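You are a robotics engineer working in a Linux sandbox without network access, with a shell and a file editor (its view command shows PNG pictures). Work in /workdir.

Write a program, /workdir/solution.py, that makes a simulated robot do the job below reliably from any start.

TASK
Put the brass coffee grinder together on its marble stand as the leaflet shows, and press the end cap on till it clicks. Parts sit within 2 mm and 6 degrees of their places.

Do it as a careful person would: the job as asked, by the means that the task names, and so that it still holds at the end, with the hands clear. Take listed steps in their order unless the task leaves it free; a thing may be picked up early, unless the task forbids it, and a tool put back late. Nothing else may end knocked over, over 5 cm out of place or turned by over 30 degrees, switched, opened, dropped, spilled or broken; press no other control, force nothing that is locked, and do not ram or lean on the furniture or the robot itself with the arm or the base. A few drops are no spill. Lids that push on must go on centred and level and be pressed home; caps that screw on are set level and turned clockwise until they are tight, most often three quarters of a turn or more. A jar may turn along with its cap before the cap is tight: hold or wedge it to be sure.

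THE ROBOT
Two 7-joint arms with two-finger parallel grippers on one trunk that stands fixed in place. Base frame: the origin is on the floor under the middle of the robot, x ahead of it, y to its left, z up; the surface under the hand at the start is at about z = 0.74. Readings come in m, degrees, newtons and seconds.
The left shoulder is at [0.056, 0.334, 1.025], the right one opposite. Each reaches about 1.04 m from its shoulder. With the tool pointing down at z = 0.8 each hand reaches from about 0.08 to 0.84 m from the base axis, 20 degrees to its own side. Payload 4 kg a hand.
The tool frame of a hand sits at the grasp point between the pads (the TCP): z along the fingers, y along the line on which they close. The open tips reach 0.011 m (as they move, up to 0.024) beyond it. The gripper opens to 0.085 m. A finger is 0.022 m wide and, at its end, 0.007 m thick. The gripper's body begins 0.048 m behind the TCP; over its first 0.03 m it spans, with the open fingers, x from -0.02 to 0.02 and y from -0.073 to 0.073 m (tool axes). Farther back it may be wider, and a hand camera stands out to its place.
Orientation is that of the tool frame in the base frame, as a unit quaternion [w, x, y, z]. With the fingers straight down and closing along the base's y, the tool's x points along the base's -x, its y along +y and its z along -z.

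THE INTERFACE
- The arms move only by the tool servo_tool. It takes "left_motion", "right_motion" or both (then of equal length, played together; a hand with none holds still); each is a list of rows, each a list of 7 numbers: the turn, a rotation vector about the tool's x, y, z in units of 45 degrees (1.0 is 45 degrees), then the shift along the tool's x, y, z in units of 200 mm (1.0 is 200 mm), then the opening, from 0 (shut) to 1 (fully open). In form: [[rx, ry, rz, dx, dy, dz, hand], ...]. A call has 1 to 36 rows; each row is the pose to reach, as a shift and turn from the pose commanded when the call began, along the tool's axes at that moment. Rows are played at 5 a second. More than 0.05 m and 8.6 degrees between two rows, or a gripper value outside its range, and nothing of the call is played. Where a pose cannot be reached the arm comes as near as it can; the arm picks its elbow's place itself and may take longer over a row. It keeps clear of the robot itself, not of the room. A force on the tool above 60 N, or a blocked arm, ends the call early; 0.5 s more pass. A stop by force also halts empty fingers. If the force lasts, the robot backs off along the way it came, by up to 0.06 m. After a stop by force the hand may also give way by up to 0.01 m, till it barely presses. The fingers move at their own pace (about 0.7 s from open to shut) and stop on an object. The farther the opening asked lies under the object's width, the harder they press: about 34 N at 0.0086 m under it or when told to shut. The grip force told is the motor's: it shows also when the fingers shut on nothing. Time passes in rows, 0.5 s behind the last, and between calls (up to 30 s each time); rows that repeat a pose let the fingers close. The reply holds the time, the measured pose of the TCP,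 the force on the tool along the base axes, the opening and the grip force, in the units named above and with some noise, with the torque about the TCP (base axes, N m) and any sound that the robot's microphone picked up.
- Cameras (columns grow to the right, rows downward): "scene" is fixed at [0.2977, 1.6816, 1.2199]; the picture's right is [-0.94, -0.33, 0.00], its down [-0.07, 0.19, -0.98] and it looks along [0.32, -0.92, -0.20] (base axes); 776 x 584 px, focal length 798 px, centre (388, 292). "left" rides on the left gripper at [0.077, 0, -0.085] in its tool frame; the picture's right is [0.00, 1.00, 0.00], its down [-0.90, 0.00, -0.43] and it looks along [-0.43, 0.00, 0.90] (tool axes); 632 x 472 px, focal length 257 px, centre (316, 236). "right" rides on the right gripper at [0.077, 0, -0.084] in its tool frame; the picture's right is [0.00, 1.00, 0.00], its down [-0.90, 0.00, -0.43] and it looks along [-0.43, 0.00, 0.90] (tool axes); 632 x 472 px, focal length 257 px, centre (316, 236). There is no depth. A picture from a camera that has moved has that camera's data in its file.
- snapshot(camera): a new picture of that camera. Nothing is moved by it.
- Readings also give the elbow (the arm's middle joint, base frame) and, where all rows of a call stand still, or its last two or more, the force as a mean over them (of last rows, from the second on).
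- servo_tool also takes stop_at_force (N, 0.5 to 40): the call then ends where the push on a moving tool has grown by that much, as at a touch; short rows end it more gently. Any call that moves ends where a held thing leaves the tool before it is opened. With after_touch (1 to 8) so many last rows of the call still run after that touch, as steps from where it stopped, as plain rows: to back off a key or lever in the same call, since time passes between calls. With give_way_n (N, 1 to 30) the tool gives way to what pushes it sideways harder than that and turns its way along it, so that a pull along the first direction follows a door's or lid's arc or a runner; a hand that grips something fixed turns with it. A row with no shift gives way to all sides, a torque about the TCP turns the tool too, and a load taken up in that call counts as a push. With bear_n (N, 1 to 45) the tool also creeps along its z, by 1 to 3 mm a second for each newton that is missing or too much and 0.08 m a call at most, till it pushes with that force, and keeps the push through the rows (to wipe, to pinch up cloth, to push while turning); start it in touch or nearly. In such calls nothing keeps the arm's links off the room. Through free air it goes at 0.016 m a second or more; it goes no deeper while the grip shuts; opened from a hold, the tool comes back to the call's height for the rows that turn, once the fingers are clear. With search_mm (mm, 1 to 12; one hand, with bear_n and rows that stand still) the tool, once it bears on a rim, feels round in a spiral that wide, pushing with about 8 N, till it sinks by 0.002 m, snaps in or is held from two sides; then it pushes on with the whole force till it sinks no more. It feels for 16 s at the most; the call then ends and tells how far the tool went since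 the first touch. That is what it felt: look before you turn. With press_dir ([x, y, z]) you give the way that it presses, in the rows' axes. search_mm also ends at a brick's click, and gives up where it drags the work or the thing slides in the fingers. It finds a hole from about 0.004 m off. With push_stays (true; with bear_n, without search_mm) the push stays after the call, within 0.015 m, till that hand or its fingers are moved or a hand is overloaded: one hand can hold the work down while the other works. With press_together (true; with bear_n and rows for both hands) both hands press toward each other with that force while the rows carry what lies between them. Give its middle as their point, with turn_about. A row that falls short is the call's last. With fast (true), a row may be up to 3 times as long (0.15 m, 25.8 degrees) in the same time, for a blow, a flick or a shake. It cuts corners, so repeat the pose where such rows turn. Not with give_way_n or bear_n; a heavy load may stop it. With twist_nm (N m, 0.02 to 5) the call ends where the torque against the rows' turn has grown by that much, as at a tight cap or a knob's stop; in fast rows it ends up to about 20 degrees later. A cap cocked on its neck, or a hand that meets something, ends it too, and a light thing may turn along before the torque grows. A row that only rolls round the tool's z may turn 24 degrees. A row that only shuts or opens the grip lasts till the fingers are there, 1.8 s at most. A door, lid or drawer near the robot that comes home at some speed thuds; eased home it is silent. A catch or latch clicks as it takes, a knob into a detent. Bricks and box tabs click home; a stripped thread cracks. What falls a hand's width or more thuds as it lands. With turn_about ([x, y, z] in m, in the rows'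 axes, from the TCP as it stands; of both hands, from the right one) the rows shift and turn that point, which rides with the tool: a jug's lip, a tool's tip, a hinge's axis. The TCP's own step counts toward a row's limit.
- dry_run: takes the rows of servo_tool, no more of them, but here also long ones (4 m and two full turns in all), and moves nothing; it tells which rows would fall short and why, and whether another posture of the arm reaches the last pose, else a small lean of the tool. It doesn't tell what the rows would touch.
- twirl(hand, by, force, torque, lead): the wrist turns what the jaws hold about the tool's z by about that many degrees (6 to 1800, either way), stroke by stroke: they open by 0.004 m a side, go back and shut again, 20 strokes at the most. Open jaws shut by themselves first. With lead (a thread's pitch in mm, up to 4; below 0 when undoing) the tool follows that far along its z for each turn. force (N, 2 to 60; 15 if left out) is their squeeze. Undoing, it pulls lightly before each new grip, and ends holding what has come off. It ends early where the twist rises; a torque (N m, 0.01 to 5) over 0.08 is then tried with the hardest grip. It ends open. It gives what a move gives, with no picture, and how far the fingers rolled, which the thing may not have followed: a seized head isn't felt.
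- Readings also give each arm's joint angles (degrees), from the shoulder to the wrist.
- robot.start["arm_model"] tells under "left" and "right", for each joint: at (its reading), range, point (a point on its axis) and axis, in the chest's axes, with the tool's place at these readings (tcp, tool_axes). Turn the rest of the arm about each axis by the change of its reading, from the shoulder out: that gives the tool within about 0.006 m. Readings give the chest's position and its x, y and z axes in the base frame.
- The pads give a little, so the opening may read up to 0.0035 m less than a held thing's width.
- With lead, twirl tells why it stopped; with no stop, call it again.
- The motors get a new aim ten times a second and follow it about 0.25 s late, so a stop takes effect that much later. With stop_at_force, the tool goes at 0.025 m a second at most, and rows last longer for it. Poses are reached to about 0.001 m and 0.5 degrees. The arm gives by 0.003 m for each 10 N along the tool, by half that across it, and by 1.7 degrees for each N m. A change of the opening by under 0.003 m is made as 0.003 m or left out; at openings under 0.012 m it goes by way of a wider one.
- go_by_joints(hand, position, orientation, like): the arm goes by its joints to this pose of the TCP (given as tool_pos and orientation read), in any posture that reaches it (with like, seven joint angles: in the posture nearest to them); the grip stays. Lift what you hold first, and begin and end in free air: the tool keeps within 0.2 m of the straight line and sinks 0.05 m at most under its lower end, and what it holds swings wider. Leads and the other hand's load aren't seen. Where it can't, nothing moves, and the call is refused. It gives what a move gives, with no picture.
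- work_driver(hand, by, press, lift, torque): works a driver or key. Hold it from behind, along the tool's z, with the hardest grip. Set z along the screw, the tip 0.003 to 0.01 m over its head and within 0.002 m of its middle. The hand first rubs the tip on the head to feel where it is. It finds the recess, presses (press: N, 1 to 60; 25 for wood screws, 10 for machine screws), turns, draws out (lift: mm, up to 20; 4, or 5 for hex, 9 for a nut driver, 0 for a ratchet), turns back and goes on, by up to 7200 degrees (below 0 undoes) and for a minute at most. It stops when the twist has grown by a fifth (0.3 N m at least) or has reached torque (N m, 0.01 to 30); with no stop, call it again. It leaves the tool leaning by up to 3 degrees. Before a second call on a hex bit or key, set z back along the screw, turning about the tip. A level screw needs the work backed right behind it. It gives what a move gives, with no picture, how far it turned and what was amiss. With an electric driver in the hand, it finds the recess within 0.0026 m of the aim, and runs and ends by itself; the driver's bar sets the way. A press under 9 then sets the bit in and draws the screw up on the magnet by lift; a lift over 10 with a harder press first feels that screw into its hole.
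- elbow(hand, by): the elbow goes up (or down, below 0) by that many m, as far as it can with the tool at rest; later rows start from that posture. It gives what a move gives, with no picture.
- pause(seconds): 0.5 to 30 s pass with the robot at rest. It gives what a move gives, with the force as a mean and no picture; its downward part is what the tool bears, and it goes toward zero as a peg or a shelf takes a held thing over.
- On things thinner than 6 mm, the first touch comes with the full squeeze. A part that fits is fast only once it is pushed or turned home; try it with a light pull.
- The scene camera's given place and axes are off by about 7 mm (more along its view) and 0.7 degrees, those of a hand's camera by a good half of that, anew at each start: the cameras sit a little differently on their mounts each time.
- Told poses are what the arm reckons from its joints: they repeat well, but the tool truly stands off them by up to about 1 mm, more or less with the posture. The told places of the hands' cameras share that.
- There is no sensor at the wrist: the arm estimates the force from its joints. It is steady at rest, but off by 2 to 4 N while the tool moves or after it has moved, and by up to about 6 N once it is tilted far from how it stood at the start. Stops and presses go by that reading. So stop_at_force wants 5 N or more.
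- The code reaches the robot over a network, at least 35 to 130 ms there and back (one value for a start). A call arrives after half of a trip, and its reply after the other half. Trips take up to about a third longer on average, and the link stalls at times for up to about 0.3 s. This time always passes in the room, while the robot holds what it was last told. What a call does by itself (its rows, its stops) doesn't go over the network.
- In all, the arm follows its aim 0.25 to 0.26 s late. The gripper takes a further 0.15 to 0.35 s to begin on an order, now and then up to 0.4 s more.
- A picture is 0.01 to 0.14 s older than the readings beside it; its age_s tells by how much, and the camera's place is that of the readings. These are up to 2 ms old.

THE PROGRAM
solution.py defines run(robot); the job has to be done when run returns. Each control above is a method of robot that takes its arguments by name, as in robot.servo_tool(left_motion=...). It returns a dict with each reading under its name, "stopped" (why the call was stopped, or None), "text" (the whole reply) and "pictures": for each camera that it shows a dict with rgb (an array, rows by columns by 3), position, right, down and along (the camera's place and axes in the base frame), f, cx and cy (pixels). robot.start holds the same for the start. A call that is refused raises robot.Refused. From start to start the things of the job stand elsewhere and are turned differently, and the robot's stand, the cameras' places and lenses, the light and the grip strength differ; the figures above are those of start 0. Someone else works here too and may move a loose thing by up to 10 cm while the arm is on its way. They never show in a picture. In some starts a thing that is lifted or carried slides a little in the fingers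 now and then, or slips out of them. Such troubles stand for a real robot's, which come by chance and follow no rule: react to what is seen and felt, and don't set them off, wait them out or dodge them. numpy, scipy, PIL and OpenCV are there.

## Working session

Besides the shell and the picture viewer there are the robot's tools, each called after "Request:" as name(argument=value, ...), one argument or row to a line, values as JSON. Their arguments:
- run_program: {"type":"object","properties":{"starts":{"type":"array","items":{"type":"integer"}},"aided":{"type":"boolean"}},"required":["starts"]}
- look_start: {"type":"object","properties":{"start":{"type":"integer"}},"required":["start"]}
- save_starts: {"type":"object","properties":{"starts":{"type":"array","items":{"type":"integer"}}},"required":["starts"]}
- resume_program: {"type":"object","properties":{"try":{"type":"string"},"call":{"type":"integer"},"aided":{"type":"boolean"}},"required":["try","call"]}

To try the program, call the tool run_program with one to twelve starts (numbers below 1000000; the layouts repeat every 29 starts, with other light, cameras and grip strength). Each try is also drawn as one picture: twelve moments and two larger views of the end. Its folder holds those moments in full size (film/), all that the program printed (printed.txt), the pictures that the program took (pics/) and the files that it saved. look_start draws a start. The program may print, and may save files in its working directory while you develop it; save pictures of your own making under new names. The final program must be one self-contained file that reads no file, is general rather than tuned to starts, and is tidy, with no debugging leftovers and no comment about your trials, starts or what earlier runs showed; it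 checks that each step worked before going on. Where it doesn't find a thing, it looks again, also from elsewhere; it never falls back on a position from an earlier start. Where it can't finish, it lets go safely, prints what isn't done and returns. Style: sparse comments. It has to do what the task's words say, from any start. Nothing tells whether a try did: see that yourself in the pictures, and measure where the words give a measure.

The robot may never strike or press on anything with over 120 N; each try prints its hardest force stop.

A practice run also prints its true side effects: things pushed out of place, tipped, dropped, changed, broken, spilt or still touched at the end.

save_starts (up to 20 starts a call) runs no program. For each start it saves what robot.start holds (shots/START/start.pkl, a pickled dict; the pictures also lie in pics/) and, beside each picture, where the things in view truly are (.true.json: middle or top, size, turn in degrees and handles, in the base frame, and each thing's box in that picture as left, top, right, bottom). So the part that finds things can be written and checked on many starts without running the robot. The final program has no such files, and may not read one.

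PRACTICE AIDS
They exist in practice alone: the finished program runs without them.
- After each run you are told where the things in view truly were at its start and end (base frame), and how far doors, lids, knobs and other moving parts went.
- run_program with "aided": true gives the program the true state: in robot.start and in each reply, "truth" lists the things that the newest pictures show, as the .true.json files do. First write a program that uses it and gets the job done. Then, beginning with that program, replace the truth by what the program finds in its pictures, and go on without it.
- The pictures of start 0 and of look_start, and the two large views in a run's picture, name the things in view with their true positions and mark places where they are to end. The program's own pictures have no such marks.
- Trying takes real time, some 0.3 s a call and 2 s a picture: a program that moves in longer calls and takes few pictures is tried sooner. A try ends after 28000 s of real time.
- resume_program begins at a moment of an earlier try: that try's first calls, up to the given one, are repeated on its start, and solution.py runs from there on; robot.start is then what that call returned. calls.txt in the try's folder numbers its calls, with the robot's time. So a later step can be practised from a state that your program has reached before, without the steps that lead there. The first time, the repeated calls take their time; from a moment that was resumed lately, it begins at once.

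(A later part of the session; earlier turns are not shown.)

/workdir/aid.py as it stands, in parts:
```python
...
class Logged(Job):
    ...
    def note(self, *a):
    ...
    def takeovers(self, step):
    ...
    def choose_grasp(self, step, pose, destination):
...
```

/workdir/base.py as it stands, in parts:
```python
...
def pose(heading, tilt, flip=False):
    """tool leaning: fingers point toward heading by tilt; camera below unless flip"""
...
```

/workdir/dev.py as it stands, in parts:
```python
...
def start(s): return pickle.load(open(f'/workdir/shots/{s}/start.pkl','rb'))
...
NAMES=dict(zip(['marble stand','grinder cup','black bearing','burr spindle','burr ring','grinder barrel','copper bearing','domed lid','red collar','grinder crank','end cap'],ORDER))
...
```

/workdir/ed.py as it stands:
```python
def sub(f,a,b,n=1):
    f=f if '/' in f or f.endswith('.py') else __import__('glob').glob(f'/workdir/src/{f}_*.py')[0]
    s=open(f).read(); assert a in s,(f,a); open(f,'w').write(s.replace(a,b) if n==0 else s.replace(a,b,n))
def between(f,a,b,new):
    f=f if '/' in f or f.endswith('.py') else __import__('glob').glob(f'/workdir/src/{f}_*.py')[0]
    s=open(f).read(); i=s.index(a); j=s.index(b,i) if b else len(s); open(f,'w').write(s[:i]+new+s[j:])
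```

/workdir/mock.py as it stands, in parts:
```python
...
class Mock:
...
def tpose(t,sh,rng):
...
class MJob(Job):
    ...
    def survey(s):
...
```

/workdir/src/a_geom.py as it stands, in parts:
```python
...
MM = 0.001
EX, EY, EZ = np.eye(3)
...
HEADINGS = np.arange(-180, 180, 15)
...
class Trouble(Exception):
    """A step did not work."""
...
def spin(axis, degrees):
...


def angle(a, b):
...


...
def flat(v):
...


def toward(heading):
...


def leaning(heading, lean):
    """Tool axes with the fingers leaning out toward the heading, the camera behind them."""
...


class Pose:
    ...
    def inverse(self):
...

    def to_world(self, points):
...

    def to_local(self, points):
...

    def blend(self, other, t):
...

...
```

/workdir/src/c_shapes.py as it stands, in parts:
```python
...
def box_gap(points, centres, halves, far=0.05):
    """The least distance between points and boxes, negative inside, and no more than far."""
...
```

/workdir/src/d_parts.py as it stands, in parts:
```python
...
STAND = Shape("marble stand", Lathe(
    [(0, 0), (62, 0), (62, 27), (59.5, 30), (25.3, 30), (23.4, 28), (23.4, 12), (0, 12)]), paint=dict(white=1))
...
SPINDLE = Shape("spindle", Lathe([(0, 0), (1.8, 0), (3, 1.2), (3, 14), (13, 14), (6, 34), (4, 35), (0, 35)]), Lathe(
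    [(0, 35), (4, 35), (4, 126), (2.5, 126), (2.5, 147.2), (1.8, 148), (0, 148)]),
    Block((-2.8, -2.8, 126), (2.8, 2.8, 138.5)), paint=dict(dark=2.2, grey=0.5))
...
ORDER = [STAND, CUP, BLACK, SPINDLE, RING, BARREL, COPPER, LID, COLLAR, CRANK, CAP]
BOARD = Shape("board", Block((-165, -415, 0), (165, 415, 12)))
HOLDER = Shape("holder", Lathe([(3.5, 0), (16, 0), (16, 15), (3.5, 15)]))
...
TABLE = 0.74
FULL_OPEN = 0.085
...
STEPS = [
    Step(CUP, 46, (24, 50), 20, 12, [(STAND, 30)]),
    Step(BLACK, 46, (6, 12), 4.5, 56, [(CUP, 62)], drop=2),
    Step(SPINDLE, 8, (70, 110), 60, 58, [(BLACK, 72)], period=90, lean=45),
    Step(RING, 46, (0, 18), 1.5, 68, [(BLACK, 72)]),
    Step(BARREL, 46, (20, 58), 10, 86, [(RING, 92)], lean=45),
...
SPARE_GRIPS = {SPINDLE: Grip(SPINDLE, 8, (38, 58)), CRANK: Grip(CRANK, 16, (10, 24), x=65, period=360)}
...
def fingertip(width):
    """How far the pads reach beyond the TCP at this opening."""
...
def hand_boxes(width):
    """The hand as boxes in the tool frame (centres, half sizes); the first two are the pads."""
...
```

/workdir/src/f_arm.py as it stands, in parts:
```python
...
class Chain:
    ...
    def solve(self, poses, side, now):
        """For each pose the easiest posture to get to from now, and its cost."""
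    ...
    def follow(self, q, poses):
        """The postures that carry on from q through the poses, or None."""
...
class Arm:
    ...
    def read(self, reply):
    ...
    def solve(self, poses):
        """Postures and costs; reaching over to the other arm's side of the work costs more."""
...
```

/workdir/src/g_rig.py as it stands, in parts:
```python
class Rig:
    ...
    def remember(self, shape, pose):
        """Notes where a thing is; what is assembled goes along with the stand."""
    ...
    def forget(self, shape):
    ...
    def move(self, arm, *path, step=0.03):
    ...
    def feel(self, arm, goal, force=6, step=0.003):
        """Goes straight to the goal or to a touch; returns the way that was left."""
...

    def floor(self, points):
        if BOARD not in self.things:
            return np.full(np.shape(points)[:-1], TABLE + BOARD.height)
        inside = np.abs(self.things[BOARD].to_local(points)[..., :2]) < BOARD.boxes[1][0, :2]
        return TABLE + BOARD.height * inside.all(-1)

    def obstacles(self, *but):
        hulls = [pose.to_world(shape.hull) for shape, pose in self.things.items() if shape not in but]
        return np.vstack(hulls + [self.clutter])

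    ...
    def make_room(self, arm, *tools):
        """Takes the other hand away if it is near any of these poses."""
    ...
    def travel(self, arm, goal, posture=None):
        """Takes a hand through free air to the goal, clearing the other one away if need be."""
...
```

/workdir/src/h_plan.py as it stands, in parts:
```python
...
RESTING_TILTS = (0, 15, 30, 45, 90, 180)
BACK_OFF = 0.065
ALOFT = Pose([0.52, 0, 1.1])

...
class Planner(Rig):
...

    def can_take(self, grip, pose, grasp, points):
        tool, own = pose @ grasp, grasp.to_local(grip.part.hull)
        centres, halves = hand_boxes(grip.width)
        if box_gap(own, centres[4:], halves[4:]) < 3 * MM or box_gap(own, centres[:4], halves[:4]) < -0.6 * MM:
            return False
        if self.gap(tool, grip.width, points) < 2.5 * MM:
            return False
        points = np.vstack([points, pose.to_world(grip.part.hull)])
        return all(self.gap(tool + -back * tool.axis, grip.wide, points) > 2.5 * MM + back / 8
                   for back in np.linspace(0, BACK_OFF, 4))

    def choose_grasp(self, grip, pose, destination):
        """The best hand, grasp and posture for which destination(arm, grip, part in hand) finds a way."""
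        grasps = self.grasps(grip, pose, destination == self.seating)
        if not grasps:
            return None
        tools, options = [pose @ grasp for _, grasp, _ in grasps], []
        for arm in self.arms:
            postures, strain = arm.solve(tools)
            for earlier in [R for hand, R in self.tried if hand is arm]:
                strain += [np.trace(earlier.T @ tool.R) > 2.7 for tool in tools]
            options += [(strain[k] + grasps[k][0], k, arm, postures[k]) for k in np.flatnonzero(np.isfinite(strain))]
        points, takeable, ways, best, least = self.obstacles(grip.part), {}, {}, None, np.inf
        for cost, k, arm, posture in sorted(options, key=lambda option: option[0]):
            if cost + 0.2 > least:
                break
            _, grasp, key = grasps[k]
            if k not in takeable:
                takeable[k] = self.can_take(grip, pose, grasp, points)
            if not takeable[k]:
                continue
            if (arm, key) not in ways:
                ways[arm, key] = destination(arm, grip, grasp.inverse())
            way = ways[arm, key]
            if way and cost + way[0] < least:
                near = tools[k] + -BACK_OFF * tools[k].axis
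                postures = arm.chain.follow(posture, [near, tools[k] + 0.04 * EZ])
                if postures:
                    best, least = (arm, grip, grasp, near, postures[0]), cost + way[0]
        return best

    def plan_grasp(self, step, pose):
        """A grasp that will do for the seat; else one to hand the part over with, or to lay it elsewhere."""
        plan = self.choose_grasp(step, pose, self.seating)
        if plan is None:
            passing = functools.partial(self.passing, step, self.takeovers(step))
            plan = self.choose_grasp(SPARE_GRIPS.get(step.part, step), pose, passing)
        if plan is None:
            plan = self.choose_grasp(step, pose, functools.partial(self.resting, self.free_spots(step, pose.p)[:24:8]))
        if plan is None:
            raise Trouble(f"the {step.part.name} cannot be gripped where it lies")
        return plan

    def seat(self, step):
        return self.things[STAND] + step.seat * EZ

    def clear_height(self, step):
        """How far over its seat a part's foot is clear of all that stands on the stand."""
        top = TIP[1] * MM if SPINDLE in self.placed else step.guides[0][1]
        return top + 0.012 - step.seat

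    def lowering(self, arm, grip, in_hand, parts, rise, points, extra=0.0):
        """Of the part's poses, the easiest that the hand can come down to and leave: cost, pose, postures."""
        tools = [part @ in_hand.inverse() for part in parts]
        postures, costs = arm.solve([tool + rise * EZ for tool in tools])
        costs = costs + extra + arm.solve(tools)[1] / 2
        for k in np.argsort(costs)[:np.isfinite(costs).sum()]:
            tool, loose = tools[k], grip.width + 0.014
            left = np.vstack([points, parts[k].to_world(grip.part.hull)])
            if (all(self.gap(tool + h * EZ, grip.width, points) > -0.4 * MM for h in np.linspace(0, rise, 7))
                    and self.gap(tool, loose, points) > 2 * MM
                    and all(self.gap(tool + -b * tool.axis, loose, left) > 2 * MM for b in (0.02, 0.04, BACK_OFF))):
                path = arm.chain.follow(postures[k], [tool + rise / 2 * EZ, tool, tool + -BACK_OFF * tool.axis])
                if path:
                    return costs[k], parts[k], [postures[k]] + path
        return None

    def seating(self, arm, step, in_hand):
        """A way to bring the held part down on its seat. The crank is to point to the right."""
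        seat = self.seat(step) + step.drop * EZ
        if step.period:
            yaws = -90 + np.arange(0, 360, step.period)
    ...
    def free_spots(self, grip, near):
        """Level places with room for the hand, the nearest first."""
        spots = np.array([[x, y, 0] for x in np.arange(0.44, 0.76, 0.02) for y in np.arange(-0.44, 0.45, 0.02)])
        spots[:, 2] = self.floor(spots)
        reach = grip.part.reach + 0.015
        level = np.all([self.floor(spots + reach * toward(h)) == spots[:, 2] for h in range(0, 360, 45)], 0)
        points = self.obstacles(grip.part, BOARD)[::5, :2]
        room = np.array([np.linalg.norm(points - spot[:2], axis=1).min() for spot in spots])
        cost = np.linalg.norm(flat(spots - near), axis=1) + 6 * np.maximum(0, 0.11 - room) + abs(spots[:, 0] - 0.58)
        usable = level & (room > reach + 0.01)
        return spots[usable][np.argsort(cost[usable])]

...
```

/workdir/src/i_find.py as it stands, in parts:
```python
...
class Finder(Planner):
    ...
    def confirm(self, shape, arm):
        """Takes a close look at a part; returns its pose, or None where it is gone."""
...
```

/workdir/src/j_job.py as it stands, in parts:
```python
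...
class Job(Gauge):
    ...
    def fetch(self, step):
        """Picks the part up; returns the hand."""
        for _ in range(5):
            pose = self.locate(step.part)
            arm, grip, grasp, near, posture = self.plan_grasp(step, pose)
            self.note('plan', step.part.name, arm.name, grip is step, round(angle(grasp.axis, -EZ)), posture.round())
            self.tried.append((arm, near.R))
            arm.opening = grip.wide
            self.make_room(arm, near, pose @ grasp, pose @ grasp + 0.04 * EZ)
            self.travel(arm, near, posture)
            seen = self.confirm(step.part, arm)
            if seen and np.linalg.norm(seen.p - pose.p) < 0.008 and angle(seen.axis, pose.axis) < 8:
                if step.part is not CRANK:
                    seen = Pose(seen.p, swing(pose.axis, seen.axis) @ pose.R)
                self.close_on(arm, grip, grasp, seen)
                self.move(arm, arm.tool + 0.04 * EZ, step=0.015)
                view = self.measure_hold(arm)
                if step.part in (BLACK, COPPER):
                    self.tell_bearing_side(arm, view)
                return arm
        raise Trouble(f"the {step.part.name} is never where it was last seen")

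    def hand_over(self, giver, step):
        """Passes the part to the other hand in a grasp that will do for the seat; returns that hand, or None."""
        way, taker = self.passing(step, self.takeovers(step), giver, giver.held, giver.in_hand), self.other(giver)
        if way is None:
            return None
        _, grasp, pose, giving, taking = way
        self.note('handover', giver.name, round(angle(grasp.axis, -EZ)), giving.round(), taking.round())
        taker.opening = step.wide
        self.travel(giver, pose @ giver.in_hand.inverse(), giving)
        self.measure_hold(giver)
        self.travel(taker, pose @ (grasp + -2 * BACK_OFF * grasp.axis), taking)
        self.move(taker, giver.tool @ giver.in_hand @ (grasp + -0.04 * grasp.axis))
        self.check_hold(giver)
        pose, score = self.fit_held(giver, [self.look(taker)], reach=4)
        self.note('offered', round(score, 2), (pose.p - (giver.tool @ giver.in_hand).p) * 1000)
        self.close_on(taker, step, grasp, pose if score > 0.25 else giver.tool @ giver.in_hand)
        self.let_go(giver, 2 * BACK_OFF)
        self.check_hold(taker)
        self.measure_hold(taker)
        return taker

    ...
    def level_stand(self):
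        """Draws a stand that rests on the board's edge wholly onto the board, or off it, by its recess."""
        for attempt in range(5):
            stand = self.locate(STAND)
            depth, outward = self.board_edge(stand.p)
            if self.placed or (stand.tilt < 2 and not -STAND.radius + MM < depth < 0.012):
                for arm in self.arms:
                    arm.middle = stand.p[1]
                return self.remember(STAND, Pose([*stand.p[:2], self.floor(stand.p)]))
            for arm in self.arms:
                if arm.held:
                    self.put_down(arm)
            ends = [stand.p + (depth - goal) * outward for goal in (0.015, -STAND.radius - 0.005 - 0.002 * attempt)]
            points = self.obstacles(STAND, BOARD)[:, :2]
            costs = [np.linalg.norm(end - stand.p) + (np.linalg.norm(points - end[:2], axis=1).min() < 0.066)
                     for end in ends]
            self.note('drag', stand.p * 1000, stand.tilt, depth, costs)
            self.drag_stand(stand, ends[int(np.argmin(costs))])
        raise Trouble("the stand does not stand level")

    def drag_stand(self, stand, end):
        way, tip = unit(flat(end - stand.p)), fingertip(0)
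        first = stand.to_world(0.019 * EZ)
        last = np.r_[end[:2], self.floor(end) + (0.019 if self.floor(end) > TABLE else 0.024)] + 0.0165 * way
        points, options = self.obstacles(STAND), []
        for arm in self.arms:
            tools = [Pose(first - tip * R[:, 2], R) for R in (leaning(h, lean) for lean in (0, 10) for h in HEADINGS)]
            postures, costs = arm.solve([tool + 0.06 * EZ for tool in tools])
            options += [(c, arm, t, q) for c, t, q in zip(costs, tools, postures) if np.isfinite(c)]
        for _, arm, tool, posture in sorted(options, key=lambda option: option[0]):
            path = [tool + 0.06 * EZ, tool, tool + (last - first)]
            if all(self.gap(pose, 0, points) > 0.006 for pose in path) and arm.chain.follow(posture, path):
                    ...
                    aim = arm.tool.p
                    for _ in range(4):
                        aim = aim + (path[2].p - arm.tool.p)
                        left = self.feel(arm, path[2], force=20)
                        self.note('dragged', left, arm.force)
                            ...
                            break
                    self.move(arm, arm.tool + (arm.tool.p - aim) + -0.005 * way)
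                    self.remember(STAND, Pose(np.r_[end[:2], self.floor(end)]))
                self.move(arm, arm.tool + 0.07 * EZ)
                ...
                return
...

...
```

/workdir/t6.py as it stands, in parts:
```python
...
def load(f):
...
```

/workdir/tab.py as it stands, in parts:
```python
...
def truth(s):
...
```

```bash
cd /workdir && cat mock.py t27.py; cat src/f_arm.py | sed -n 60,119p; grep -n "def leaning" -A8 src/a_geom.py; grep -n HEADINGS src/a_geom.py src/f_arm.py
```

```text
"""kinematics-only stand-in for the robot, to test the planning"""
from dev import *
from tab import truth
import traceback
class Mock:
    class Refused(Exception): pass
    def __init__(s,st):
        s.start=st; s.C={h:Chain(st,h) for h in ('left','right')}; s.q={h:np.array(st[h+'_joint angles']) for h in s.C}
        s.w={h:0.085 for h in s.C}; s.t=0; s.n=0; s.job=None; s.near=1; s.out=[]
    def tool(s,h): return Pose(*[v[0] for v in s.C[h].forward(s.q[h][None])[:2]])
    def reply(s,**k):
        r=dict(stopped=None,text='',clock=s.t,**k); s.n+=1
        for h in s.C:
            T=s.tool(h); x,y,z,w=Rotation.from_matrix(T.R).as_quat()
            r.update({h+'_tool_pos':T.p,h+'_orientation':[w,x,y,z],h+'_joint angles':s.q[h],h+'_grip_width':s.w[h],h+'_contact_force':[0,0,0]})
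        a,b=s.job.arms; d=np.linalg.norm(a.links(s.q['left']).reshape(-1,1,3)-b.links(s.q['right']).reshape(-1,3),axis=2).min(); s.near=min(s.near,d)
        return r
    def servo_tool(s,**k):
        h='left' if 'left_motion' in k else 'right'; rows=np.array(k[h+'_motion']); assert len(rows)<=36
        T=s.tool(h); s.t+=0.2*len(rows)+0.5; extra={}
        for r in rows:
            g=T@Pose(r[3:6]*0.2,turn(np.radians(r[:3]*45))); q,ok=s.C[h].refine(g.p[None],g.R[None],s.q[h][None],60)
            if not ok[0] or (q[0]<s.C[h].limits[:,0]).any() or (q[0]>s.C[h].limits[:,1]).any(): extra={h+' hand out of reach':1}; break
            s.q[h]=q[0]
        s.w[h]=max(rows[-1,6]*0.085,s.job.want if rows[-1,6]==0 else 0)
        return s.reply(**extra)
    def go_by_joints(s,hand,position,orientation,like):
        s.t+=1.5+np.abs(np.array(like)-s.q[hand]).max()/20; s.q[hand]=np.array(like); return s.reply()
    def dry_run(s,**k): return dict(text='')
    def pause(s,seconds): s.t+=seconds; return s.reply()
def tpose(t,sh,rng):
    c=np.array(t['centre']); R=spin(EZ,t['yaw'] if sh in (CRANK,SPINDLE) else 0); mid=np.array([0.032*(sh is CRANK),0,sh.height/2])
    if t['tilt']>60: R=spin(EZ,rng.uniform(0,360) if sh is not CRANK else t['yaw'])@spin(EX,90)
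    elif t['tilt']>1: R=(spin(EY,-t['tilt']) if c[0]<0.6 else spin(EX,t['tilt']))@R
    else: c[2]=t['foot_top_z'][0]+sh.height/2
    return Pose(c-R@mid,R)
class MJob(Job):
    want=0; verbose=False
    def note(s,*a):
        if a[0]=='plan': s.robot.out.append(f"{a[1][:4]}:{a[2][0]}{'' if a[3] else '*'}{a[4]:.0f}{'^' if a[5][6]>60 else ''}")
        if a[0]=='handover': s.robot.out.append(f'H{a[2]}')
        if s.verbose: print(f'[{s.robot.t:.0f}]',*a)
    def survey(s):
        for a in s.arms: s.park(a)
        for k,v in s.real.items(): s.remember(k,v)
    def locate(s,sh):
        return s.things.setdefault(sh,s.real[sh])
    def confirm(s,sh,arm): return s.things[sh]
    def measure_hold(s,arm): pass
    def tell_bearing_side(s,*a): pass
    def look(s,arm): return None
    def fit_held(s,arm,*a,**k): return arm.tool@arm.in_hand,1
    def compare(s,arm,step,guide,entry):
        if len(s.watchers(arm,step))<2: s.robot.out.append('NOWATCH')
        return s.seat(step).p
    def inspect(s,arm,step): return None
    def close_on(s,arm,step,*a): s.want=step.width-MM; super().close_on(arm,step,*a)
    def push(s,arm,depth): s.clicked=True
    def park(s,arm): s.robot.out.append('P'+arm.name[0]); super().park(arm)
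    def drag_stand(s,a,b): s.robot.out.append('drag%.0f'%((b-a.p)[0]*1000)); super().drag_stand(a,b)
def trial(n,seed=0,shuffle=0,verbose=False,tweak=None):
    rng=np.random.default_rng(seed*100+n); T=truth(n); R=Mock(start(n)); J=MJob(R); R.job=J; J.verbose=verbose
    J.real={sh:tpose(T[k],sh,rng) for k,sh in NAMES.items()}
    sp=J.real[SPINDLE].p; J.real[BOARD]=Pose([sp[0]+0.015,sp[1]+0.16,TABLE]); J.real[HOLDER]=Pose([sp[0],sp[1],0.752])
    for sh in rng.choice([s for s in ORDER if s not in (SPINDLE,STAND)],shuffle,replace=False):
        J.things=J.real
        for _ in range(50):
            p=J.real[sh]+toward(rng.uniform(0,360))*rng.uniform(0.04,0.1)
            if p.tilt>1: break
            h=p.to_world(sh.hull); fl=J.floor(h)
            if fl.min()==fl.max() and np.linalg.norm(J.obstacles(sh,BOARD)[::3,None,:2]-h[::9,:2],axis=2).min()>0.02:
                p.p[2]=fl[0]; J.real[sh]=p; break
        J.things={}
    if tweak: tweak(J,rng)
    t=time.time(); ok=True
    try: J.work()
    except Trouble as e: ok=False; R.out.append('FAIL '+str(e))
    print(n,'OK  ' if ok else 'FAIL',f'{R.t:.0f}s {R.n}c cpu {time.time()-t:.0f} near {R.near:.2f}',' '.join(R.out),flush=True)
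if __name__=='__main__':
    for n in map(int,sys.argv[3:]): trial(n,int(sys.argv[1]),int(sys.argv[2]))
from mock import *
import sys
def mk(sh,roll):
    def tweak(J,rng):
        p=J.real[sh]; J.things=dict(J.real); spot=p.p+toward(rng.uniform(0,360))*0.0
        if sh is SPINDLE or p.tilt>1:
            spot=J.free_spots([s for s in STEPS if s.part is sh][0],p.p+toward(rng.uniform(0,360))*0.15)[0]
        R=spin(EZ,rng.uniform(0,360))@spin(EY if sh is CRANK and roll>120 else EX,roll); q=Pose(spot,R); h=q.to_world(sh.hull)
        J.real[sh]=q+-(h[:,2]-J.floor(h).max()).min()*EZ; J.things={}
        step=[s for s in STEPS if s.part is sh][0]
        def work():
            J.survey()
            if J.things[STAND].tilt>1: J.remember(STAND,Pose([0.56,J.things[STAND].p[1],0.752]))
            for s in STEPS[:STEPS.index(step)]: J.remember(s.part,J.seat(s)); J.placed.append(s.part)
            pd=J.put_down
            def put_down(arm):
                pd(arm); pose=J.things[sh]; t=pose.tilt; J.robot.out.append('t%.0f'%t)
                if 3<t<75: J.things[sh]=Pose([*pose.p[:2],J.floor(pose.p)],swing(pose.axis,EZ)@pose.R)
            J.put_down=put_down
            J.fit_part(step)
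        J.work=work
    return tweak
import builtins; pr=print
import dev; 
for name,roll in [(a.split(':')[0],int(a.split(':')[1])) for a in sys.argv[1:]]:
    sh=[s for s in ORDER if s.name.startswith(name)][0]; print('==',name,roll)
    for n in (1,5,15,18,20,23): trial(n,0,0,False,mk(sh,roll))
        q[flipped, 4:] = q[flipped, 4:] * [1, -1, 1] + [180, 0, 180]
        if flipped.any():
            q[flipped], reached[flipped] = self.refine(p[flipped], R[flipped], q[flipped], 8)
        q = wrap(q)
        cost = self.strain(q) + np.abs(q[:, 2] - swivels[0]) / 80 + np.abs(q - now).max(1) / 150
        cost += np.maximum(0, np.abs(q[:, 4]) - 70) / 60 + (q[:, 6] > 60)
        cost = np.where(reached & (q[:, 1] > -30), cost, np.inf).reshape(len(poses), -1)
        best = cost.argmin(1) + len(swivels) * np.arange(len(poses))
        return q[best], cost.min(1)

    def follow(self, q, poses):
        """The postures that carry on from q through the poses, or None."""
        path = [q]
        for pose in poses:
            q, reached = self.refine(pose.p[None], pose.R[None], path[-1][None])
            if not reached[0] or np.isinf(self.strain(q)[0]) or np.abs(q[0] - path[-1]).max() > 70:
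                return None
            path.append(q[0])
        return path[1:]


class Arm:
    def __init__(self, start, name):
        self.name, self.side = name, 1 if name == "left" else -1
        self.chain, self.mount = Chain(start, name), MOUNT
        self.opening, self.middle = FULL_OPEN, 0.0
        self.held, self.in_hand = None, None
        self.read(start)

    def read(self, reply):
        w, x, y, z = reply[self.name + "_orientation"]
        self.tool = Pose(reply[self.name + "_tool_pos"], Rotation.from_quat([x, y, z, w]).as_matrix())
        self.q = np.array(reply[self.name + "_joint angles"], float)
        self.width = reply[self.name + "_grip_width"]
        self.force = np.array(reply[self.name + "_contact_force"], float)

    def solve(self, poses):
        """Postures and costs; reaching over to the other arm's side of the work costs more."""
        postures, costs = self.chain.solve(poses, self.side, self.q)
        back = np.array([pose.to_world(np.array([0.04, 0, -0.2]))[1] for pose in poses])
        return postures, costs + np.maximum(0, 0.03 - self.side * (back - self.middle)) / 0.06

    def rows(self, path, step, hold):
        """Servo rows along straight lines through the poses."""
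        rows, last, back = [], self.tool, self.tool.inverse()
        for pose in path:
            turned = np.degrees(np.linalg.norm(rotvec(last.R.T @ pose.R)))
            count = int(max(np.linalg.norm(pose.p - last.p) / step, turned / 7.5)) + 1
            for k in range(1, count + 1):
                local = back @ last.blend(pose, k / count)
                rows.append([*np.degrees(rotvec(local.R)) / 45, *local.p / 0.2, self.opening / FULL_OPEN])
            last = pose
        return np.array(rows + rows[-1:] * hold).tolist()

    def links(self, q):
        """Points along the middle of the forearm and wrist."""
        joints = self.chain.forward(np.atleast_2d(q))[2]
        t = np.linspace(0, 1, 5)[:, None, None]
        return np.vstack([joints[:, 3] + t * (joints[:, 5] - joints[:, 3]),
                          joints[:, 5] + t * (joints[:, 6] - joints[:, 5])]).transpose(1, 0, 2)
77:def leaning(heading, lean):
78-    """Tool axes with the fingers leaning out toward the heading, the camera behind them."""
79-    return spin(EZ, heading) @ spin(EY, -lean) @ TOOL_DOWN
80-
81-
82-class Pose:
83-    def __init__(self, p=(0, 0, 0), R=np.eye(3)):
84-        self.p, self.R = np.array(p, float), np.array(R, float)
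85-
src/a_geom.py:19:HEADINGS = np.arange(-180, 180, 15)
```

```bash
cd /workdir && python - <<'P'
import pickle,glob,re,numpy as np
N={'black bearing':'black bearing','cup':'grinder cup','spindle':'burr spindle','burr ring':'burr ring','barrel':'grinder barrel','copper bearing':'copper bearing','lid':'domed lid','red collar':'red collar','crank':'grinder crank','end cap':'end cap'}
for d in sorted(glob.glob('runs/0[12]*_start*')):
    try: L=pickle.load(open(d+'/log.pkl','rb')); T=open(d+'/notes.txt').read().splitlines()
    except Exception as e: continue
    for i,l in enumerate(T):
        m=re.match(r'\[(\d+) (\d+)s\] TROUBLE the (.*) slipped',l)
        if not m: continue
        n=int(m[1]); key=N[m[3]]
        bef=[e for e in L if e['n']<=n and key in e['truth']][-1]; aft=[e for e in L if e['n']>n and key in e['truth']]
        if not aft: print(d,key,'never seen'); continue
        t=aft[0]['truth'][key]; t2=aft[min(2,len(aft)-1)]['truth'][key]
        print(d[5:],key,'from',np.round(bef['truth'][key]['centre'],2),'to',t['centre'],t['tilt'],'later',t2['centre'],'stand',np.round(aft[0]['things']['marble stand'][0][:2],2), T[i-1].split(']')[1][:22])
P
```

```text
016_start18 black bearing from [ 0.65 -0.44  0.8 ] to [0.623, -0.296, 0.76] 0 later [0.623, -0.296, 0.76] stand [ 0.57 -0.11]    reply go_by_joints 
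016_start18 grinder barrel from [ 0.5  -0.23  0.77] to [0.534, -0.223, 0.774] 89 later [0.534, -0.223, 0.774] stand [ 0.57 -0.11]    reply servo_tool st
016_start18 domed lid from [ 0.48 -0.39  0.79] to [0.558, -0.313, 0.762] 0 later [0.558, -0.313, 0.762] stand [ 0.57 -0.11]    reply go_by_joints 
016_start5 red collar from [0.74 0.43 0.8 ] to [0.714, 0.095, 0.756] 180 later [0.714, 0.095, 0.756] stand [0.61 0.05]    reply go_by_joints 
016_start5 grinder crank from [0.78 0.35 0.81] to [0.648, 0.277, 0.766] 0 later [0.648, 0.277, 0.766] stand [0.61 0.05]    reply servo_tool st
017_start6 black bearing from [ 0.74 -0.34  0.76] to [0.741, -0.339, 0.76] 0 later [0.741, -0.339, 0.76] stand [0.53 0.05]    reply servo_tool st
017_start6 grinder barrel from [ 0.49 -0.34  0.82] to [0.4, -0.438, 0.763] 90 later [0.4, -0.438, 0.763] stand [0.53 0.05]    reply go_by_joints 
018_start0 burr ring from [0.77 0.34 0.8 ] to [0.556, -0.011, 0.764] 0 later [0.556, -0.011, 0.764] stand [ 0.45 -0.06]    reply go_by_joints 
018_start0 burr ring from [ 0.56 -0.01  0.8 ] to [0.553, -0.01, 0.764] 0 later [0.553, -0.01, 0.764] stand [ 0.45 -0.06]    reply servo_tool st
018_start18 black bearing from [ 0.65 -0.44  0.8 ] to [0.596, -0.463, 0.76] 0 later [0.596, -0.463, 0.76] stand [ 0.57 -0.11]    reply servo_tool st
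018_start18 burr ring from [0.74 0.12 0.76] to [0.742, 0.123, 0.764] 0 later [0.742, 0.123, 0.764] stand [ 0.57 -0.11]    reply servo_tool st
018_start5 domed lid from [ 0.63 -0.22  0.76] to [0.634, -0.213, 0.762] 0 later [0.634, -0.213, 0.762] stand [0.61 0.05]    reply servo_tool st
018_start8 copper bearing from [0.73 0.14 0.8 ] to [0.625, 0.0, 0.76] 0 later [0.625, 0.0, 0.76] stand [ 0.58 -0.11]    reply servo_tool st
018_start8 domed lid from [ 0.58 -0.49  0.8 ] to [0.593, -0.207, 0.762] 180 later [0.593, -0.207, 0.762] stand [ 0.58 -0.11]    reply go_by_joints 
018_start8 domed lid from [ 0.62 -0.37  0.8 ] to [0.555, -0.406, 0.762] 0 later [0.555, -0.406, 0.762] stand [ 0.58 -0.11]    reply servo_tool st
020_start0 red collar from [0.55 0.3  0.76] to [0.553, 0.295, 0.756] 0 later [0.553, 0.295, 0.756] stand [ 0.45 -0.05]    reply servo_tool st
020_start0 end cap from [ 0.67 -0.13  0.8 ] to [0.538, -0.094, 0.76] 87 later [0.538, -0.094, 0.76] stand [ 0.45 -0.05]    reply go_by_joints 
020_start0 end cap from [ 0.58 -0.18  0.8 ] to [0.589, -0.181, 0.76] 87 later [0.589, -0.181, 0.76] stand [ 0.45 -0.05]    reply servo_tool st
020_start18 grinder crank from [0.52 0.   1.1 ] to [0.344, -0.136, 0.749] 87 later [0.344, -0.136, 0.749] stand [ 0.57 -0.11]    reply go_by_joints 
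020_start18 copper bearing from [0.65 0.03 0.8 ] to [0.648, 0.034, 0.76] 0 later [0.648, 0.034, 0.76] stand [ 0.57 -0.11]    reply go_by_joints 
020_start5 copper bearing from [0.8  0.25 0.8 ] to [0.774, 0.205, 0.76] 0 later [0.774, 0.205, 0.76] stand [0.61 0.05]    reply go_by_joints 
```

```bash
cd /workdir && python - <<'P'
from ed import *
between('g','    def floor(self, points):','    def obstacles','''    def ground(self, points):
        """The height of the table or the board under the points."""
        if BOARD not in self.things:
            return np.full(np.shape(points)[:-1], TABLE + BOARD.height)
        inside = np.abs(self.things[BOARD].to_local(points)[..., :2]) < BOARD.boxes[1][0, :2]
        return TABLE + BOARD.height * inside.all(-1)

    def floor(self, points):
        """The same, with the stand's top."""
        if STAND not in self.things:
            return self.ground(points)
        stand = self.things[STAND]
        out = np.linalg.norm(points[..., :2] - stand.p[:2], axis=-1)
        return self.ground(points) + STAND.height * ((out > 0.025) & (out < STAND.radius))

''')
sub('g',"        return self.ground(points) + STAND.height * ((out > 0.025) & (out < STAND.radius))","        return np.where((out > 0.025) & (out < STAND.radius), stand.p[2] + STAND.height, self.ground(points))")
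sub('j','Pose([*stand.p[:2], self.floor(stand.p)])','Pose([*stand.p[:2], self.ground(stand.p)])')
sub('j','self.floor(end) + (0.019 if self.floor(end) > TABLE else 0.024)','self.ground(end) + (0.019 if self.ground(end) > TABLE else 0.024)')
sub('j','Pose(np.r_[end[:2], self.floor(end)])','Pose(np.r_[end[:2], self.ground(end)])')
sub('h','''        spots[:, 2] = self.floor(spots)''','''        spots[:, 2] = self.ground(spots)''')
P
cat src/c_shapes.py | sed -n 95,146p; sed -n 1,76p src/a_geom.py
```

```text
def box_gap(points, centres, halves, far=0.05):
    """The least distance between points and boxes, negative inside, and no more than far."""
    low, high = (centres - halves).min(0) - far, (centres + halves).max(0) + far
    d = np.abs(points[((points > low) & (points < high)).all(1), None] - centres) - halves
    depth = d.max(2)
    d = d[depth < min(far, max(0, depth.min(initial=far)) * 1.8 + 1e-9)]
    return (np.linalg.norm(np.maximum(d, 0), axis=1) + np.minimum(d.max(1), 0)).min(initial=far)


def box_span(origin, directions, centre, half):
    """Where rays enter and leave a box, in lengths of their directions."""
    inverse = 1 / np.where(np.abs(directions) < 1e-9, 1e-9, directions)
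    a, b = (centre - half - origin) * inverse, (centre + half - origin) * inverse
    return np.minimum(a, b).max(-1), np.maximum(a, b).min(-1)


class Shape:
    """A part in its own frame: z up its axis, the origin at its foot.

    paint: the mix of colours it shows; tip: another mix for its last solid;
    mark: a mix that is stronger at one height on its wall than at another.
    """

    def __init__(self, name, *solids, paint=None, tip=None, mark=None):
        self.name, self.solids, self.mark = name, solids, mark
        self.radius = solids[0].half[0]
        self.height = max(s.centre[2] + s.half[2] for s in solids)
        self.hull = np.vstack([s.hull(4 * MM) for s in solids])
        self.middle = (self.hull.min(0) + self.hull.max(0)).round(3) / 2
        self.reach = np.linalg.norm(self.hull - self.middle, axis=1).max()
        self.boxes = np.array([s.centre for s in solids]), np.array([s.half for s in solids])
        pieces = [h[ConvexHull(h).vertices] for h in (s.hull(7 * MM) for s in solids)]
        self.patches = [(paint, pieces[:-1]), (tip, pieces[-1:])] if tip else [(paint, pieces)]

    def hides(self, points, eye):
        hidden = np.zeros(len(points), bool)
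        rays = unit(eye - points)
        for solid in self.solids:
            enter, leave = box_span(points, rays, solid.centre, solid.half)
            enter = np.maximum(enter, 0.4 * MM)
            met = np.flatnonzero((leave > enter) & ~hidden)
            if len(met):
                t = enter[met, None] + (leave - enter)[met, None] * np.linspace(0, 1, 40) ** 1.5
                hidden[met] = solid.contains(points[met, None] + t[..., None] * rays[met, None]).any(1)
        return hidden

    def outline(self, eye, spacing):
        out = np.vstack([s.outline(eye, spacing) for s in self.solids])
        out = out[out[:, 6] > 0.1]
        return out[~self.hides(out[:, :3], eye)]


"""Assembles the brass coffee grinder on its marble stand.

Each hand camera is calibrated on its own fingers. Parts are found by colour and measured by
fitting their outlines; one hand sets a part while both cameras compare it with its seat.
"""
import contextlib
import copy
import functools
import itertools

import cv2
import numpy as np
from scipy.spatial import ConvexHull
from scipy.spatial.transform import Rotation

MM = 0.001
EX, EY, EZ = np.eye(3)
CORNERS = np.array(list(itertools.product((-1, 1), repeat=3)))
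HEADINGS = np.arange(-180, 180, 15)
TOOL_DOWN = np.diag([-1.0, 1.0, -1.0])


class Trouble(Exception):
    """A step did not work."""


class StandMoved(Trouble):
    """The stand is not where it was last seen."""


def unit(v):
    return v / (np.linalg.norm(v, axis=-1, keepdims=True) + 1e-12)


def turn(rotvec):
    return Rotation.from_rotvec(rotvec).as_matrix()


def rotvec(R):
    return Rotation.from_matrix(R).as_rotvec()


def spin(axis, degrees):
    return turn(np.multiply.outer(np.radians(degrees), axis))


def angle(a, b):
    return float(np.degrees(np.arccos(np.clip(unit(a) @ unit(b), -1, 1))))


def swing(a, b):
    """The shortest turn that takes direction a to direction b."""
    axis = np.cross(a, b)
    return spin(unit(axis) if np.linalg.norm(axis) > 1e-9 else EX, angle(a, b))


def bearing(v):
    return float(np.degrees(np.arctan2(v[1], v[0])))


def wrap(degrees, period=360):
    return (degrees + period / 2) % period - period / 2


def ramp(x, low, high):
    return np.clip((x - low) / (high - low), 0, 1)


def flat(v):
    return v * [1, 1, 0]


def toward(heading):
    return spin(EZ, heading) @ EX
```

```bash
cd /workdir && cat > t30.py <<'P'
"""can fallen parts next to things be gripped?"""
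from mock import *
from scipy.spatial import cKDTree
import collections
def scene(n,sh):
    rng=np.random.default_rng(n); T=truth(n); R=Mock(start(n)); J=MJob(R); R.job=J
    J.real={s:tpose(T[k],s,rng) for k,s in NAMES.items()}
    sp=J.real[SPINDLE].p; J.real[BOARD]=Pose([sp[0]+0.015,sp[1]+0.16,TABLE]); J.real[HOLDER]=Pose([sp[0],sp[1],0.752])
    J.survey()
    if J.things[STAND].tilt>1: J.remember(STAND,Pose([0.56,J.things[STAND].p[1],0.752]))
    for a in J.arms: a.middle=J.things[STAND].p[1]
    step=[s for s in STEPS if s.part is sh][0]
    for s in STEPS[:STEPS.index(step)]: J.remember(s.part,J.seat(s)); J.placed.append(s.part)
    J.forget(sh); return J,step
def drop(J,sh,roll,where,rng):
    R=spin(EZ,rng.uniform(0,360))@spin(EX,roll); way=toward(rng.uniform(0,360))
    others=[s for s in J.things if s not in J.placed+[STAND,BOARD]]
    c=J.things[STAND].p if where!='other' else J.things[others[rng.integers(len(others))]].p
    z=J.things[STAND].p[2]+0.03 if where=='top' else None
    tree=cKDTree(J.obstacles(BOARD,*([STAND] if where=='top' else [])))
    gap=rng.uniform(0.0025,0.012)
    for r in np.arange(0.02 if where!='side' else 0.062,0.2,0.001):
        q=Pose(c+r*way-flat(R@sh.middle),R); h=q.to_world(sh.hull)
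        q=q+((z or J.ground(h).max())-h[:,2].min())*EZ
        if tree.query(q.to_world(sh.hull))[0].min()>gap: break
    if where=='top' and r>0.06: return None
    return q
if __name__=='__main__':
  for a in sys.argv[2:]:
    name,roll=a.split(':'); sh=[s for s in ORDER if s.name.startswith(name)][0]; line=a
    for where in ('top','side','other'):
        res=[]; t=time.time()
        for k in range(int(sys.argv[1])):
            n=(1,5,15,18,20,23,0,3)[k%8]; J,step=scene(n,sh); q=drop(J,sh,int(roll),where,np.random.default_rng(k))
            if q is None: continue
            J.things[sh]=q
            try: p=J.plan_grasp(step,q); res.append('o' if J.seating(p[0],step,p[2].inverse()) and p[1] is step else 'h')
            except Trouble: res.append('X')
        line+=f'  {where} {"".join(res)} {time.time()-t:.0f}s'
    print(line,flush=True)
P
export OMP_NUM_THREADS=1; (timeout 550 python t30.py 8 black:0 burr:0 lid:0 lid:180 barrel:90 barrel:0 spindle:94 > m1.txt 2>&1 &); timeout 550 python t30.py 8 red:0 end:0 end:90 crank:0 crank:90 copper:90 > m2.txt 2>&1; sleep 20; cat m1.txt m2.txt
```

```text
black:0  top oooooooo 4s  side oooooooo 4s  other oXoooooo 6s
burr:0  top oXXooXoX 23s  side hhoooooo 11s  other Xooohooo 11s
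lid:0  top XXXXXXXX 41s  side oooooooo 5s  other oooooooo 3s
lid:180  top hXhhhhhh 27s  side hhhhhhhh 22s  other hhhhhhhh 20s
barrel:90  top XXX 9s  side oXhooXoo 12s  other oXoooooo 5s
barrel:0  top oXoooooo 7s  side oXoooooo 7s  other oooooooo 4s
spindle:94  top XXXXX 21s  side hXhooXoo 16s  other ohXhXXXo 22s
red:0  top XXXXXXXX 42s  side oXXooooX 12s  other oooooooo 3s
end:0  top XXoooooX 21s  side XXXooooX 17s  other ooooooXo 7s
end:90  top XXXXXXXX 19s  side XXXXXXoh 13s  other XXXhXXXh 19s
crank:0  top ohoh 24s  side oohoohoo 24s  other oooooooo 3s
crank:90  top oXhX 26s  side ohhhhhhX 57s  other hXhhhhhX 63s
copper:90  top oXXhoXoh 15s  side oXXhXooh 10s  other ohhhooXo 9s
```

```bash
cd /workdir && python - <<'P'
from ed import *
sub('h','''        points, takeable, ways, best, least = self.obstacles(grip.part), {}, {}, None, np.inf
''','''        points, takeable, ways, best, least = self.surroundings(grip.part, pose), {}, {}, None, np.inf
''')
sub('h','''    def can_take(self''','''    def surroundings(self, part, pose):
        """Points on the other things, without those of the surface that the part rests on."""
        points = self.obstacles(part)
        return points[points[:, 2] > pose.to_world(part.hull)[:, 2].min() + 2.5 * MM]

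    def can_take(self''')
between('h','''    def plan_grasp(''','''    def seat(self''','''    def plan_grasp(self, step, pose):
        """A grasp that will do for the seat; else one to hand the part over with, or to lay it elsewhere."""
        plan = self.choose_grasp(step, pose, self.seating)
        if plan is None:
            passing = functools.partial(self.passing, step, self.takeovers(step))
            plan = self.choose_grasp(SPARE_GRIPS.get(step.part, step), pose, passing)
        if plan is None:
            plan = self.choose_grasp(step, pose, functools.partial(self.resting, self.free_spots(step, pose.p)[:24:8]))
        return plan

    def easiest(self, paths, width, points, extra=0.0):
        """Of several paths of the tool, the one that is easiest to follow: the arm, the path and its first posture."""
        options = []
        for arm in self.arms if paths else []:
            postures, costs = arm.solve([path[0] for path in paths])
            options += [option for option in zip(costs + extra, [arm] * len(paths), paths, postures)
                        if np.isfinite(option[0])]
        for _, arm, path, posture in sorted(options, key=lambda option: option[0]):
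            sweep = [a.blend(b, t) for a, b in zip(path, path[1:]) for t in (0, 0.33, 0.67, 1)]
            if all(self.gap(tool, width, points) > 3 * MM for tool in sweep) and arm.chain.follow(posture, path):
                return arm, path, posture
        raise Trouble("neither hand can get there")

    def shoving(self, part, pose):
        """A way for shut fingers to push a part to where it has more room."""
        hull, middle = pose.to_world(part.hull), pose.to_world(part.middle)
        points, paths, costs = self.surroundings(part, pose), [], []
        tree, foot = cKDTree(points), hull[:, 2].min()
        for heading in HEADINGS:
            way = toward(heading + 90)
            room = [tree.query(hull[::3] + length * way)[0].min() for length in np.linspace(0, SHOVE, 6)]
            if min(room) < min(room[0] - 1.5 * MM, 4 * MM):
                continue
            for side, lean in itertools.product((0, 180), (0, 30, 55)):
                R = leaning(heading + side, lean)
                tool = Pose(np.r_[middle[:2], foot + 1.5 * MM + 0.011 * abs(R[2, 0])] - fingertip(0) * R[:, 2], R)
                back = next((back for back in np.arange(0.012, 0.1, 0.003)
                             if box_gap((tool + -back * way).to_local(hull), *hand_boxes(0)) > 4 * MM), 0.1)
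                first, last = tool + -back * way, tool + (SHOVE + 4 * MM - back) * way
                paths.append([first + -BACK_OFF * tool.axis, first, last, last + -BACK_OFF * tool.axis])
                costs.append(-100 * min(room[-1], 0.04) + 10 * abs(middle[0] + SHOVE * way[0] - 0.58))
        return self.easiest(paths, 0, points, np.array(costs))

''')
sub('h','BACK_OFF = 0.065\n','BACK_OFF, SHOVE = 0.065, 0.055\n')
sub('a','import ConvexHull','import ConvexHull, cKDTree')
sub('j','''            arm, grip, grasp, near, posture = self.plan_grasp(step, pose)
''','''            plan = self.plan_grasp(step, pose)
            if plan is None:
                self.shove(step.part, pose)
                continue
            arm, grip, grasp, near, posture = plan
''')
sub('j','''    def hand_over(self''','''    def shove(self, part, pose):
        try:
            arm, path, posture = self.shoving(part, pose)
            self.note('shove', part.name, arm.name, (path[2].p - path[1].p) * 1000, round(angle(path[0].axis, -EZ)))
            seen = self.approach(arm, part, path, posture)
            if seen and self.feel(arm, path[1] + flat(seen.p - pose.p), step=0.005) < 3 * MM:
                self.feel(arm, path[2] + flat(seen.p - pose.p), force=10, step=0.005)
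                self.last_seen[part] = seen.p + (path[2].p - path[1].p)
            self.move(arm, arm.tool + -BACK_OFF * arm.tool.axis)
        finally:
            self.forget(part)

    def approach(self, arm, shape, path, posture):
        """Goes to the start of a path and shuts the fingers; returns the thing's pose if it is still there."""
        arm.opening, pose = FULL_OPEN, self.things[shape]
        self.make_room(arm, *path)
        self.travel(arm, path[0], posture)
        seen = self.confirm(shape, arm)
        self.grip(arm, 0)
        return seen if seen and np.linalg.norm(seen.p - pose.p) < 0.008 else None

    def hand_over(self''')
P
grep -n "def blend" -A4 src/a_geom.py; sed -i 's/try: p=J.plan_grasp(step,q); res.append(\(.*\))$/try: p=J.plan_grasp(step,q); res.append((J.shoving(sh,q) and "s") if p is None else \1)/' t30.py; grep -n "try: p=" t30.py
export OMP_NUM_THREADS=1; (timeout 550 python t30.py 8 black:0 burr:0 lid:0 lid:180 barrel:90 barrel:0 spindle:94 > m1.txt 2>&1 &); timeout 550 python t30.py 8 red:0 end:0 end:90 crank:0 crank:90 copper:90 > m2.txt 2>&1; sleep 20; cat m1.txt m2.txt
```

```text
101:    def blend(self, other, t):
102-        return Pose(self.p + t * (other.p - self.p), self.R @ turn(t * rotvec(self.R.T @ other.R)))
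103-
104-    @property
105-    def axis(self):
37:            try: p=J.plan_grasp(step,q); res.append((J.shoving(sh,q) and "s") if p is None else 'o' if J.seating(p[0],step,p[2].inverse()) and p[1] is step else 'h')
black:0  top oooooooo 3s  side oooooooo 4s  other oXoooooo 6s
burr:0  top oXooohoo 11s  side hhoooooo 10s  other hooohooo 10s
lid:0  top oXoooooo 8s  side oooooooo 3s  other oooooooo 3s
lid:180  top hXhhhhhh 25s  side hhhhhhhh 21s  other hhhhhhhh 19s
barrel:90  top soo 5s  side osooosoo 9s  other osoooooo 7s
barrel:0  top osoooooo 7s  side osoooooo 7s  other oooooooo 4s
spindle:94  top ohhos 12s  side hXhooXoo 16s  other ohshsoXo 20s
red:0  top oXoooooo 9s  side oXXoooos 13s  other oooooooo 3s
end:0  top sXooooos 16s  side XXXooooX 17s  other ooooooXo 6s
end:90  top sXshssoh 16s  side sXXsssoh 16s  other sXshssXh 21s
crank:0  top ohoh 22s  side oohoohoo 22s  other oooooooo 3s
crank:90  top ohhh 24s  side ohhhhhhs 58s  other hshhhhhX 62s
copper:90  top oXohoooh 10s  side osXhsooh 13s  other ohhhooXo 10s
```

```bash
cd /workdir && cat > t31.py <<'P'
from t30 import *
for name,roll,where,k in [('red',0,'top',1),('red',0,'side',1),('red',0,'side',2),('end',0,'side',0),('end',90,'other',1),('end',90,'other',6),('black',0,'other',1),('spindle',94,'side',5)]:
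    sh=[s for s in ORDER if s.name.startswith(name)][0]
    n=(1,5,15,18,20,23,0,3)[k%8]; J,step=scene(n,sh); q=drop(J,sh,roll,where,np.random.default_rng(k)); J.things[sh]=q
    print(name,where,k,'rel stand',(q.p-J.things[STAND].p)*1000,'near',[(s.name,round(cKDTree(p.to_world(s.hull)).query(q.to_world(sh.hull))[0].min()*1000)) for s,p in J.things.items() if s is not sh and cKDTree(p.to_world(s.hull)).query(q.to_world(sh.hull))[0].min()<0.04])
    def easiest(paths,width,points,extra):
        g=np.array([[min(J.gap(a.blend(b,t),0,points) for t in (0,.33,.67,1)) for a,b in zip(p,p[1:])] for p in paths]).reshape(-1,3)
        ok=[np.isfinite(a.solve([p[0] for p in paths])[1]) for a in J.arms] if paths else []
        print('  paths',len(paths),'gap ok',(g.min(1)>0.003).sum(),'best',g[g.min(1).argmax()]*1000 if paths else 0,'reach',[(o&(g.min(1)>0.003)).sum() for o in ok])
    J.easiest=easiest; J.shoving(sh,q)
P
OMP_NUM_THREADS=1 python t31.py
```

```text
red top 1 rel stand [ 34.27 -11.02  30.  ] near [('marble stand', 0), ('cup', 4), ('black bearing', 20), ('spindle', 32), ('burr ring', 30)]
  paths 90 gap ok 11 best [4.5 4.5 4.5] reach [np.int64(0), np.int64(0)]
red side 1 rel stand [ 72.35 -23.27   0.  ] near [('marble stand', 5)]
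  paths 84 gap ok 2 best [4.5 4.5 4.5] reach [np.int64(0), np.int64(0)]
red side 2 rel stand [-24.3   77.27 -12.  ] near [('marble stand', 11), ('board', 8)]
  paths 144 gap ok 0 best [ 0.96 -7.5  -7.5 ] reach [np.int64(0), np.int64(0)]
end side 0 rel stand [-9.05 72.44  0.  ] near [('marble stand', 4), ('board', 2)]
  paths 84 gap ok 0 best [7.4  1.31 3.2 ] reach [np.int64(0), np.int64(0)]
end other 1 rel stand [ 141.27 -199.86    7.56] near [('holder', 5)]
  paths 90 gap ok 4 best [4.5  3.69 4.5 ] reach [np.int64(0), np.int64(0)]
end other 6 rel stand [93.89 -5.25  7.56] near [('marble stand', 22), ('holder', 7)]
  paths 48 gap ok 0 best [-0.59 -3.13  4.5 ] reach [np.int64(0), np.int64(0)]
black other 1 rel stand [ 160.6  -197.31    0.  ] near [('spindle', 15), ('holder', 12)]
  paths 96 gap ok 13 best [4.5 4.5 4.5] reach [np.int64(0), np.int64(0)]
spindle side 5 rel stand [ 95.8  -44.14  13.94] near [('marble stand', 8), ('barrel', 16), ('board', 2), ('holder', 8)]
  paths 6 gap ok 0 best [4.5  0.07 0.07] reach [np.int64(0), np.int64(0)]
```

```bash
cd /workdir && python - <<'P'
from ed import *
between('h','''    def shoving(''','''    def seat(self''','''    def shoving(self, part, pose):
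        """A way for shut fingers to push a part to where it has more room."""
        hull, middle = pose.to_world(part.hull), pose.to_world(part.middle)
        points, paths, costs = self.surroundings(part, pose), [], []
        tree, tip = cKDTree(points), np.r_[middle[:2], hull[:, 2].min() + 2 * MM]
        for heading in HEADINGS:
            way = toward(heading)
            room = [tree.query(hull[::3] + length * way)[0].min() for length in np.linspace(0, SHOVE, 6)]
            if min(room) < min(room[0] - 1.5 * MM, 4 * MM):
                continue
            for across, lean in itertools.product(range(0, 360, 45), (0, 25, 50)):
                R = leaning(heading + across, lean)
                tool = Pose(tip + 0.011 * abs(R[2, 0]) * EZ - fingertip(0) * R[:, 2], R)
                back = next((back for back in np.arange(0.012, 0.1, 0.003)
                             if box_gap((tool + -back * way).to_local(hull[::3]), *hand_boxes(0)) > 4 * MM), 0.1)
                first, last = tool + -back * way, tool + (SHOVE + 4 * MM - back) * way
                paths.append([first + -BACK_OFF * tool.axis, first, last, last + -BACK_OFF * tool.axis])
                costs.append(2 * (across % 90 > 0) - 100 * min(room[-1], 0.04) + 10 * abs((middle + SHOVE * way)[0] - 0.58))
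        return self.easiest(paths, 0, points, np.array(costs))

''')
P
export OMP_NUM_THREADS=1; (timeout 550 python t30.py 8 black:0 burr:0 lid:0 spindle:94 copper:90 > m1.txt 2>&1 &); timeout 550 python t30.py 8 red:0 end:0 end:90  > m2.txt 2>&1; sleep 20; cat m1.txt m2.txt
```

```text
black:0  top oooooooo 4s  side oooooooo 4s  other osoooooo 7s
burr:0  top osooohoo 13s  side hhoooooo 11s  other hooohooo 11s
lid:0  top osoooooo 9s  side oooooooo 4s  other oooooooo 3s
spindle:94  top ohhos 13s  side hXhooXoo 19s  other ohshsoXo 22s
copper:90  top osohoooh 12s  side osXhsooh 17s  other ohhhooXo 11s
red:0  top oXoooooo 13s  side oXXoooos 24s  other oooooooo 3s
end:0  top sXooooos 21s  side sXXoooos 23s  other ooooooXo 7s
end:90  top sXshssoh 19s  side sXXsssoh 22s  other sXshssXh 24s
```

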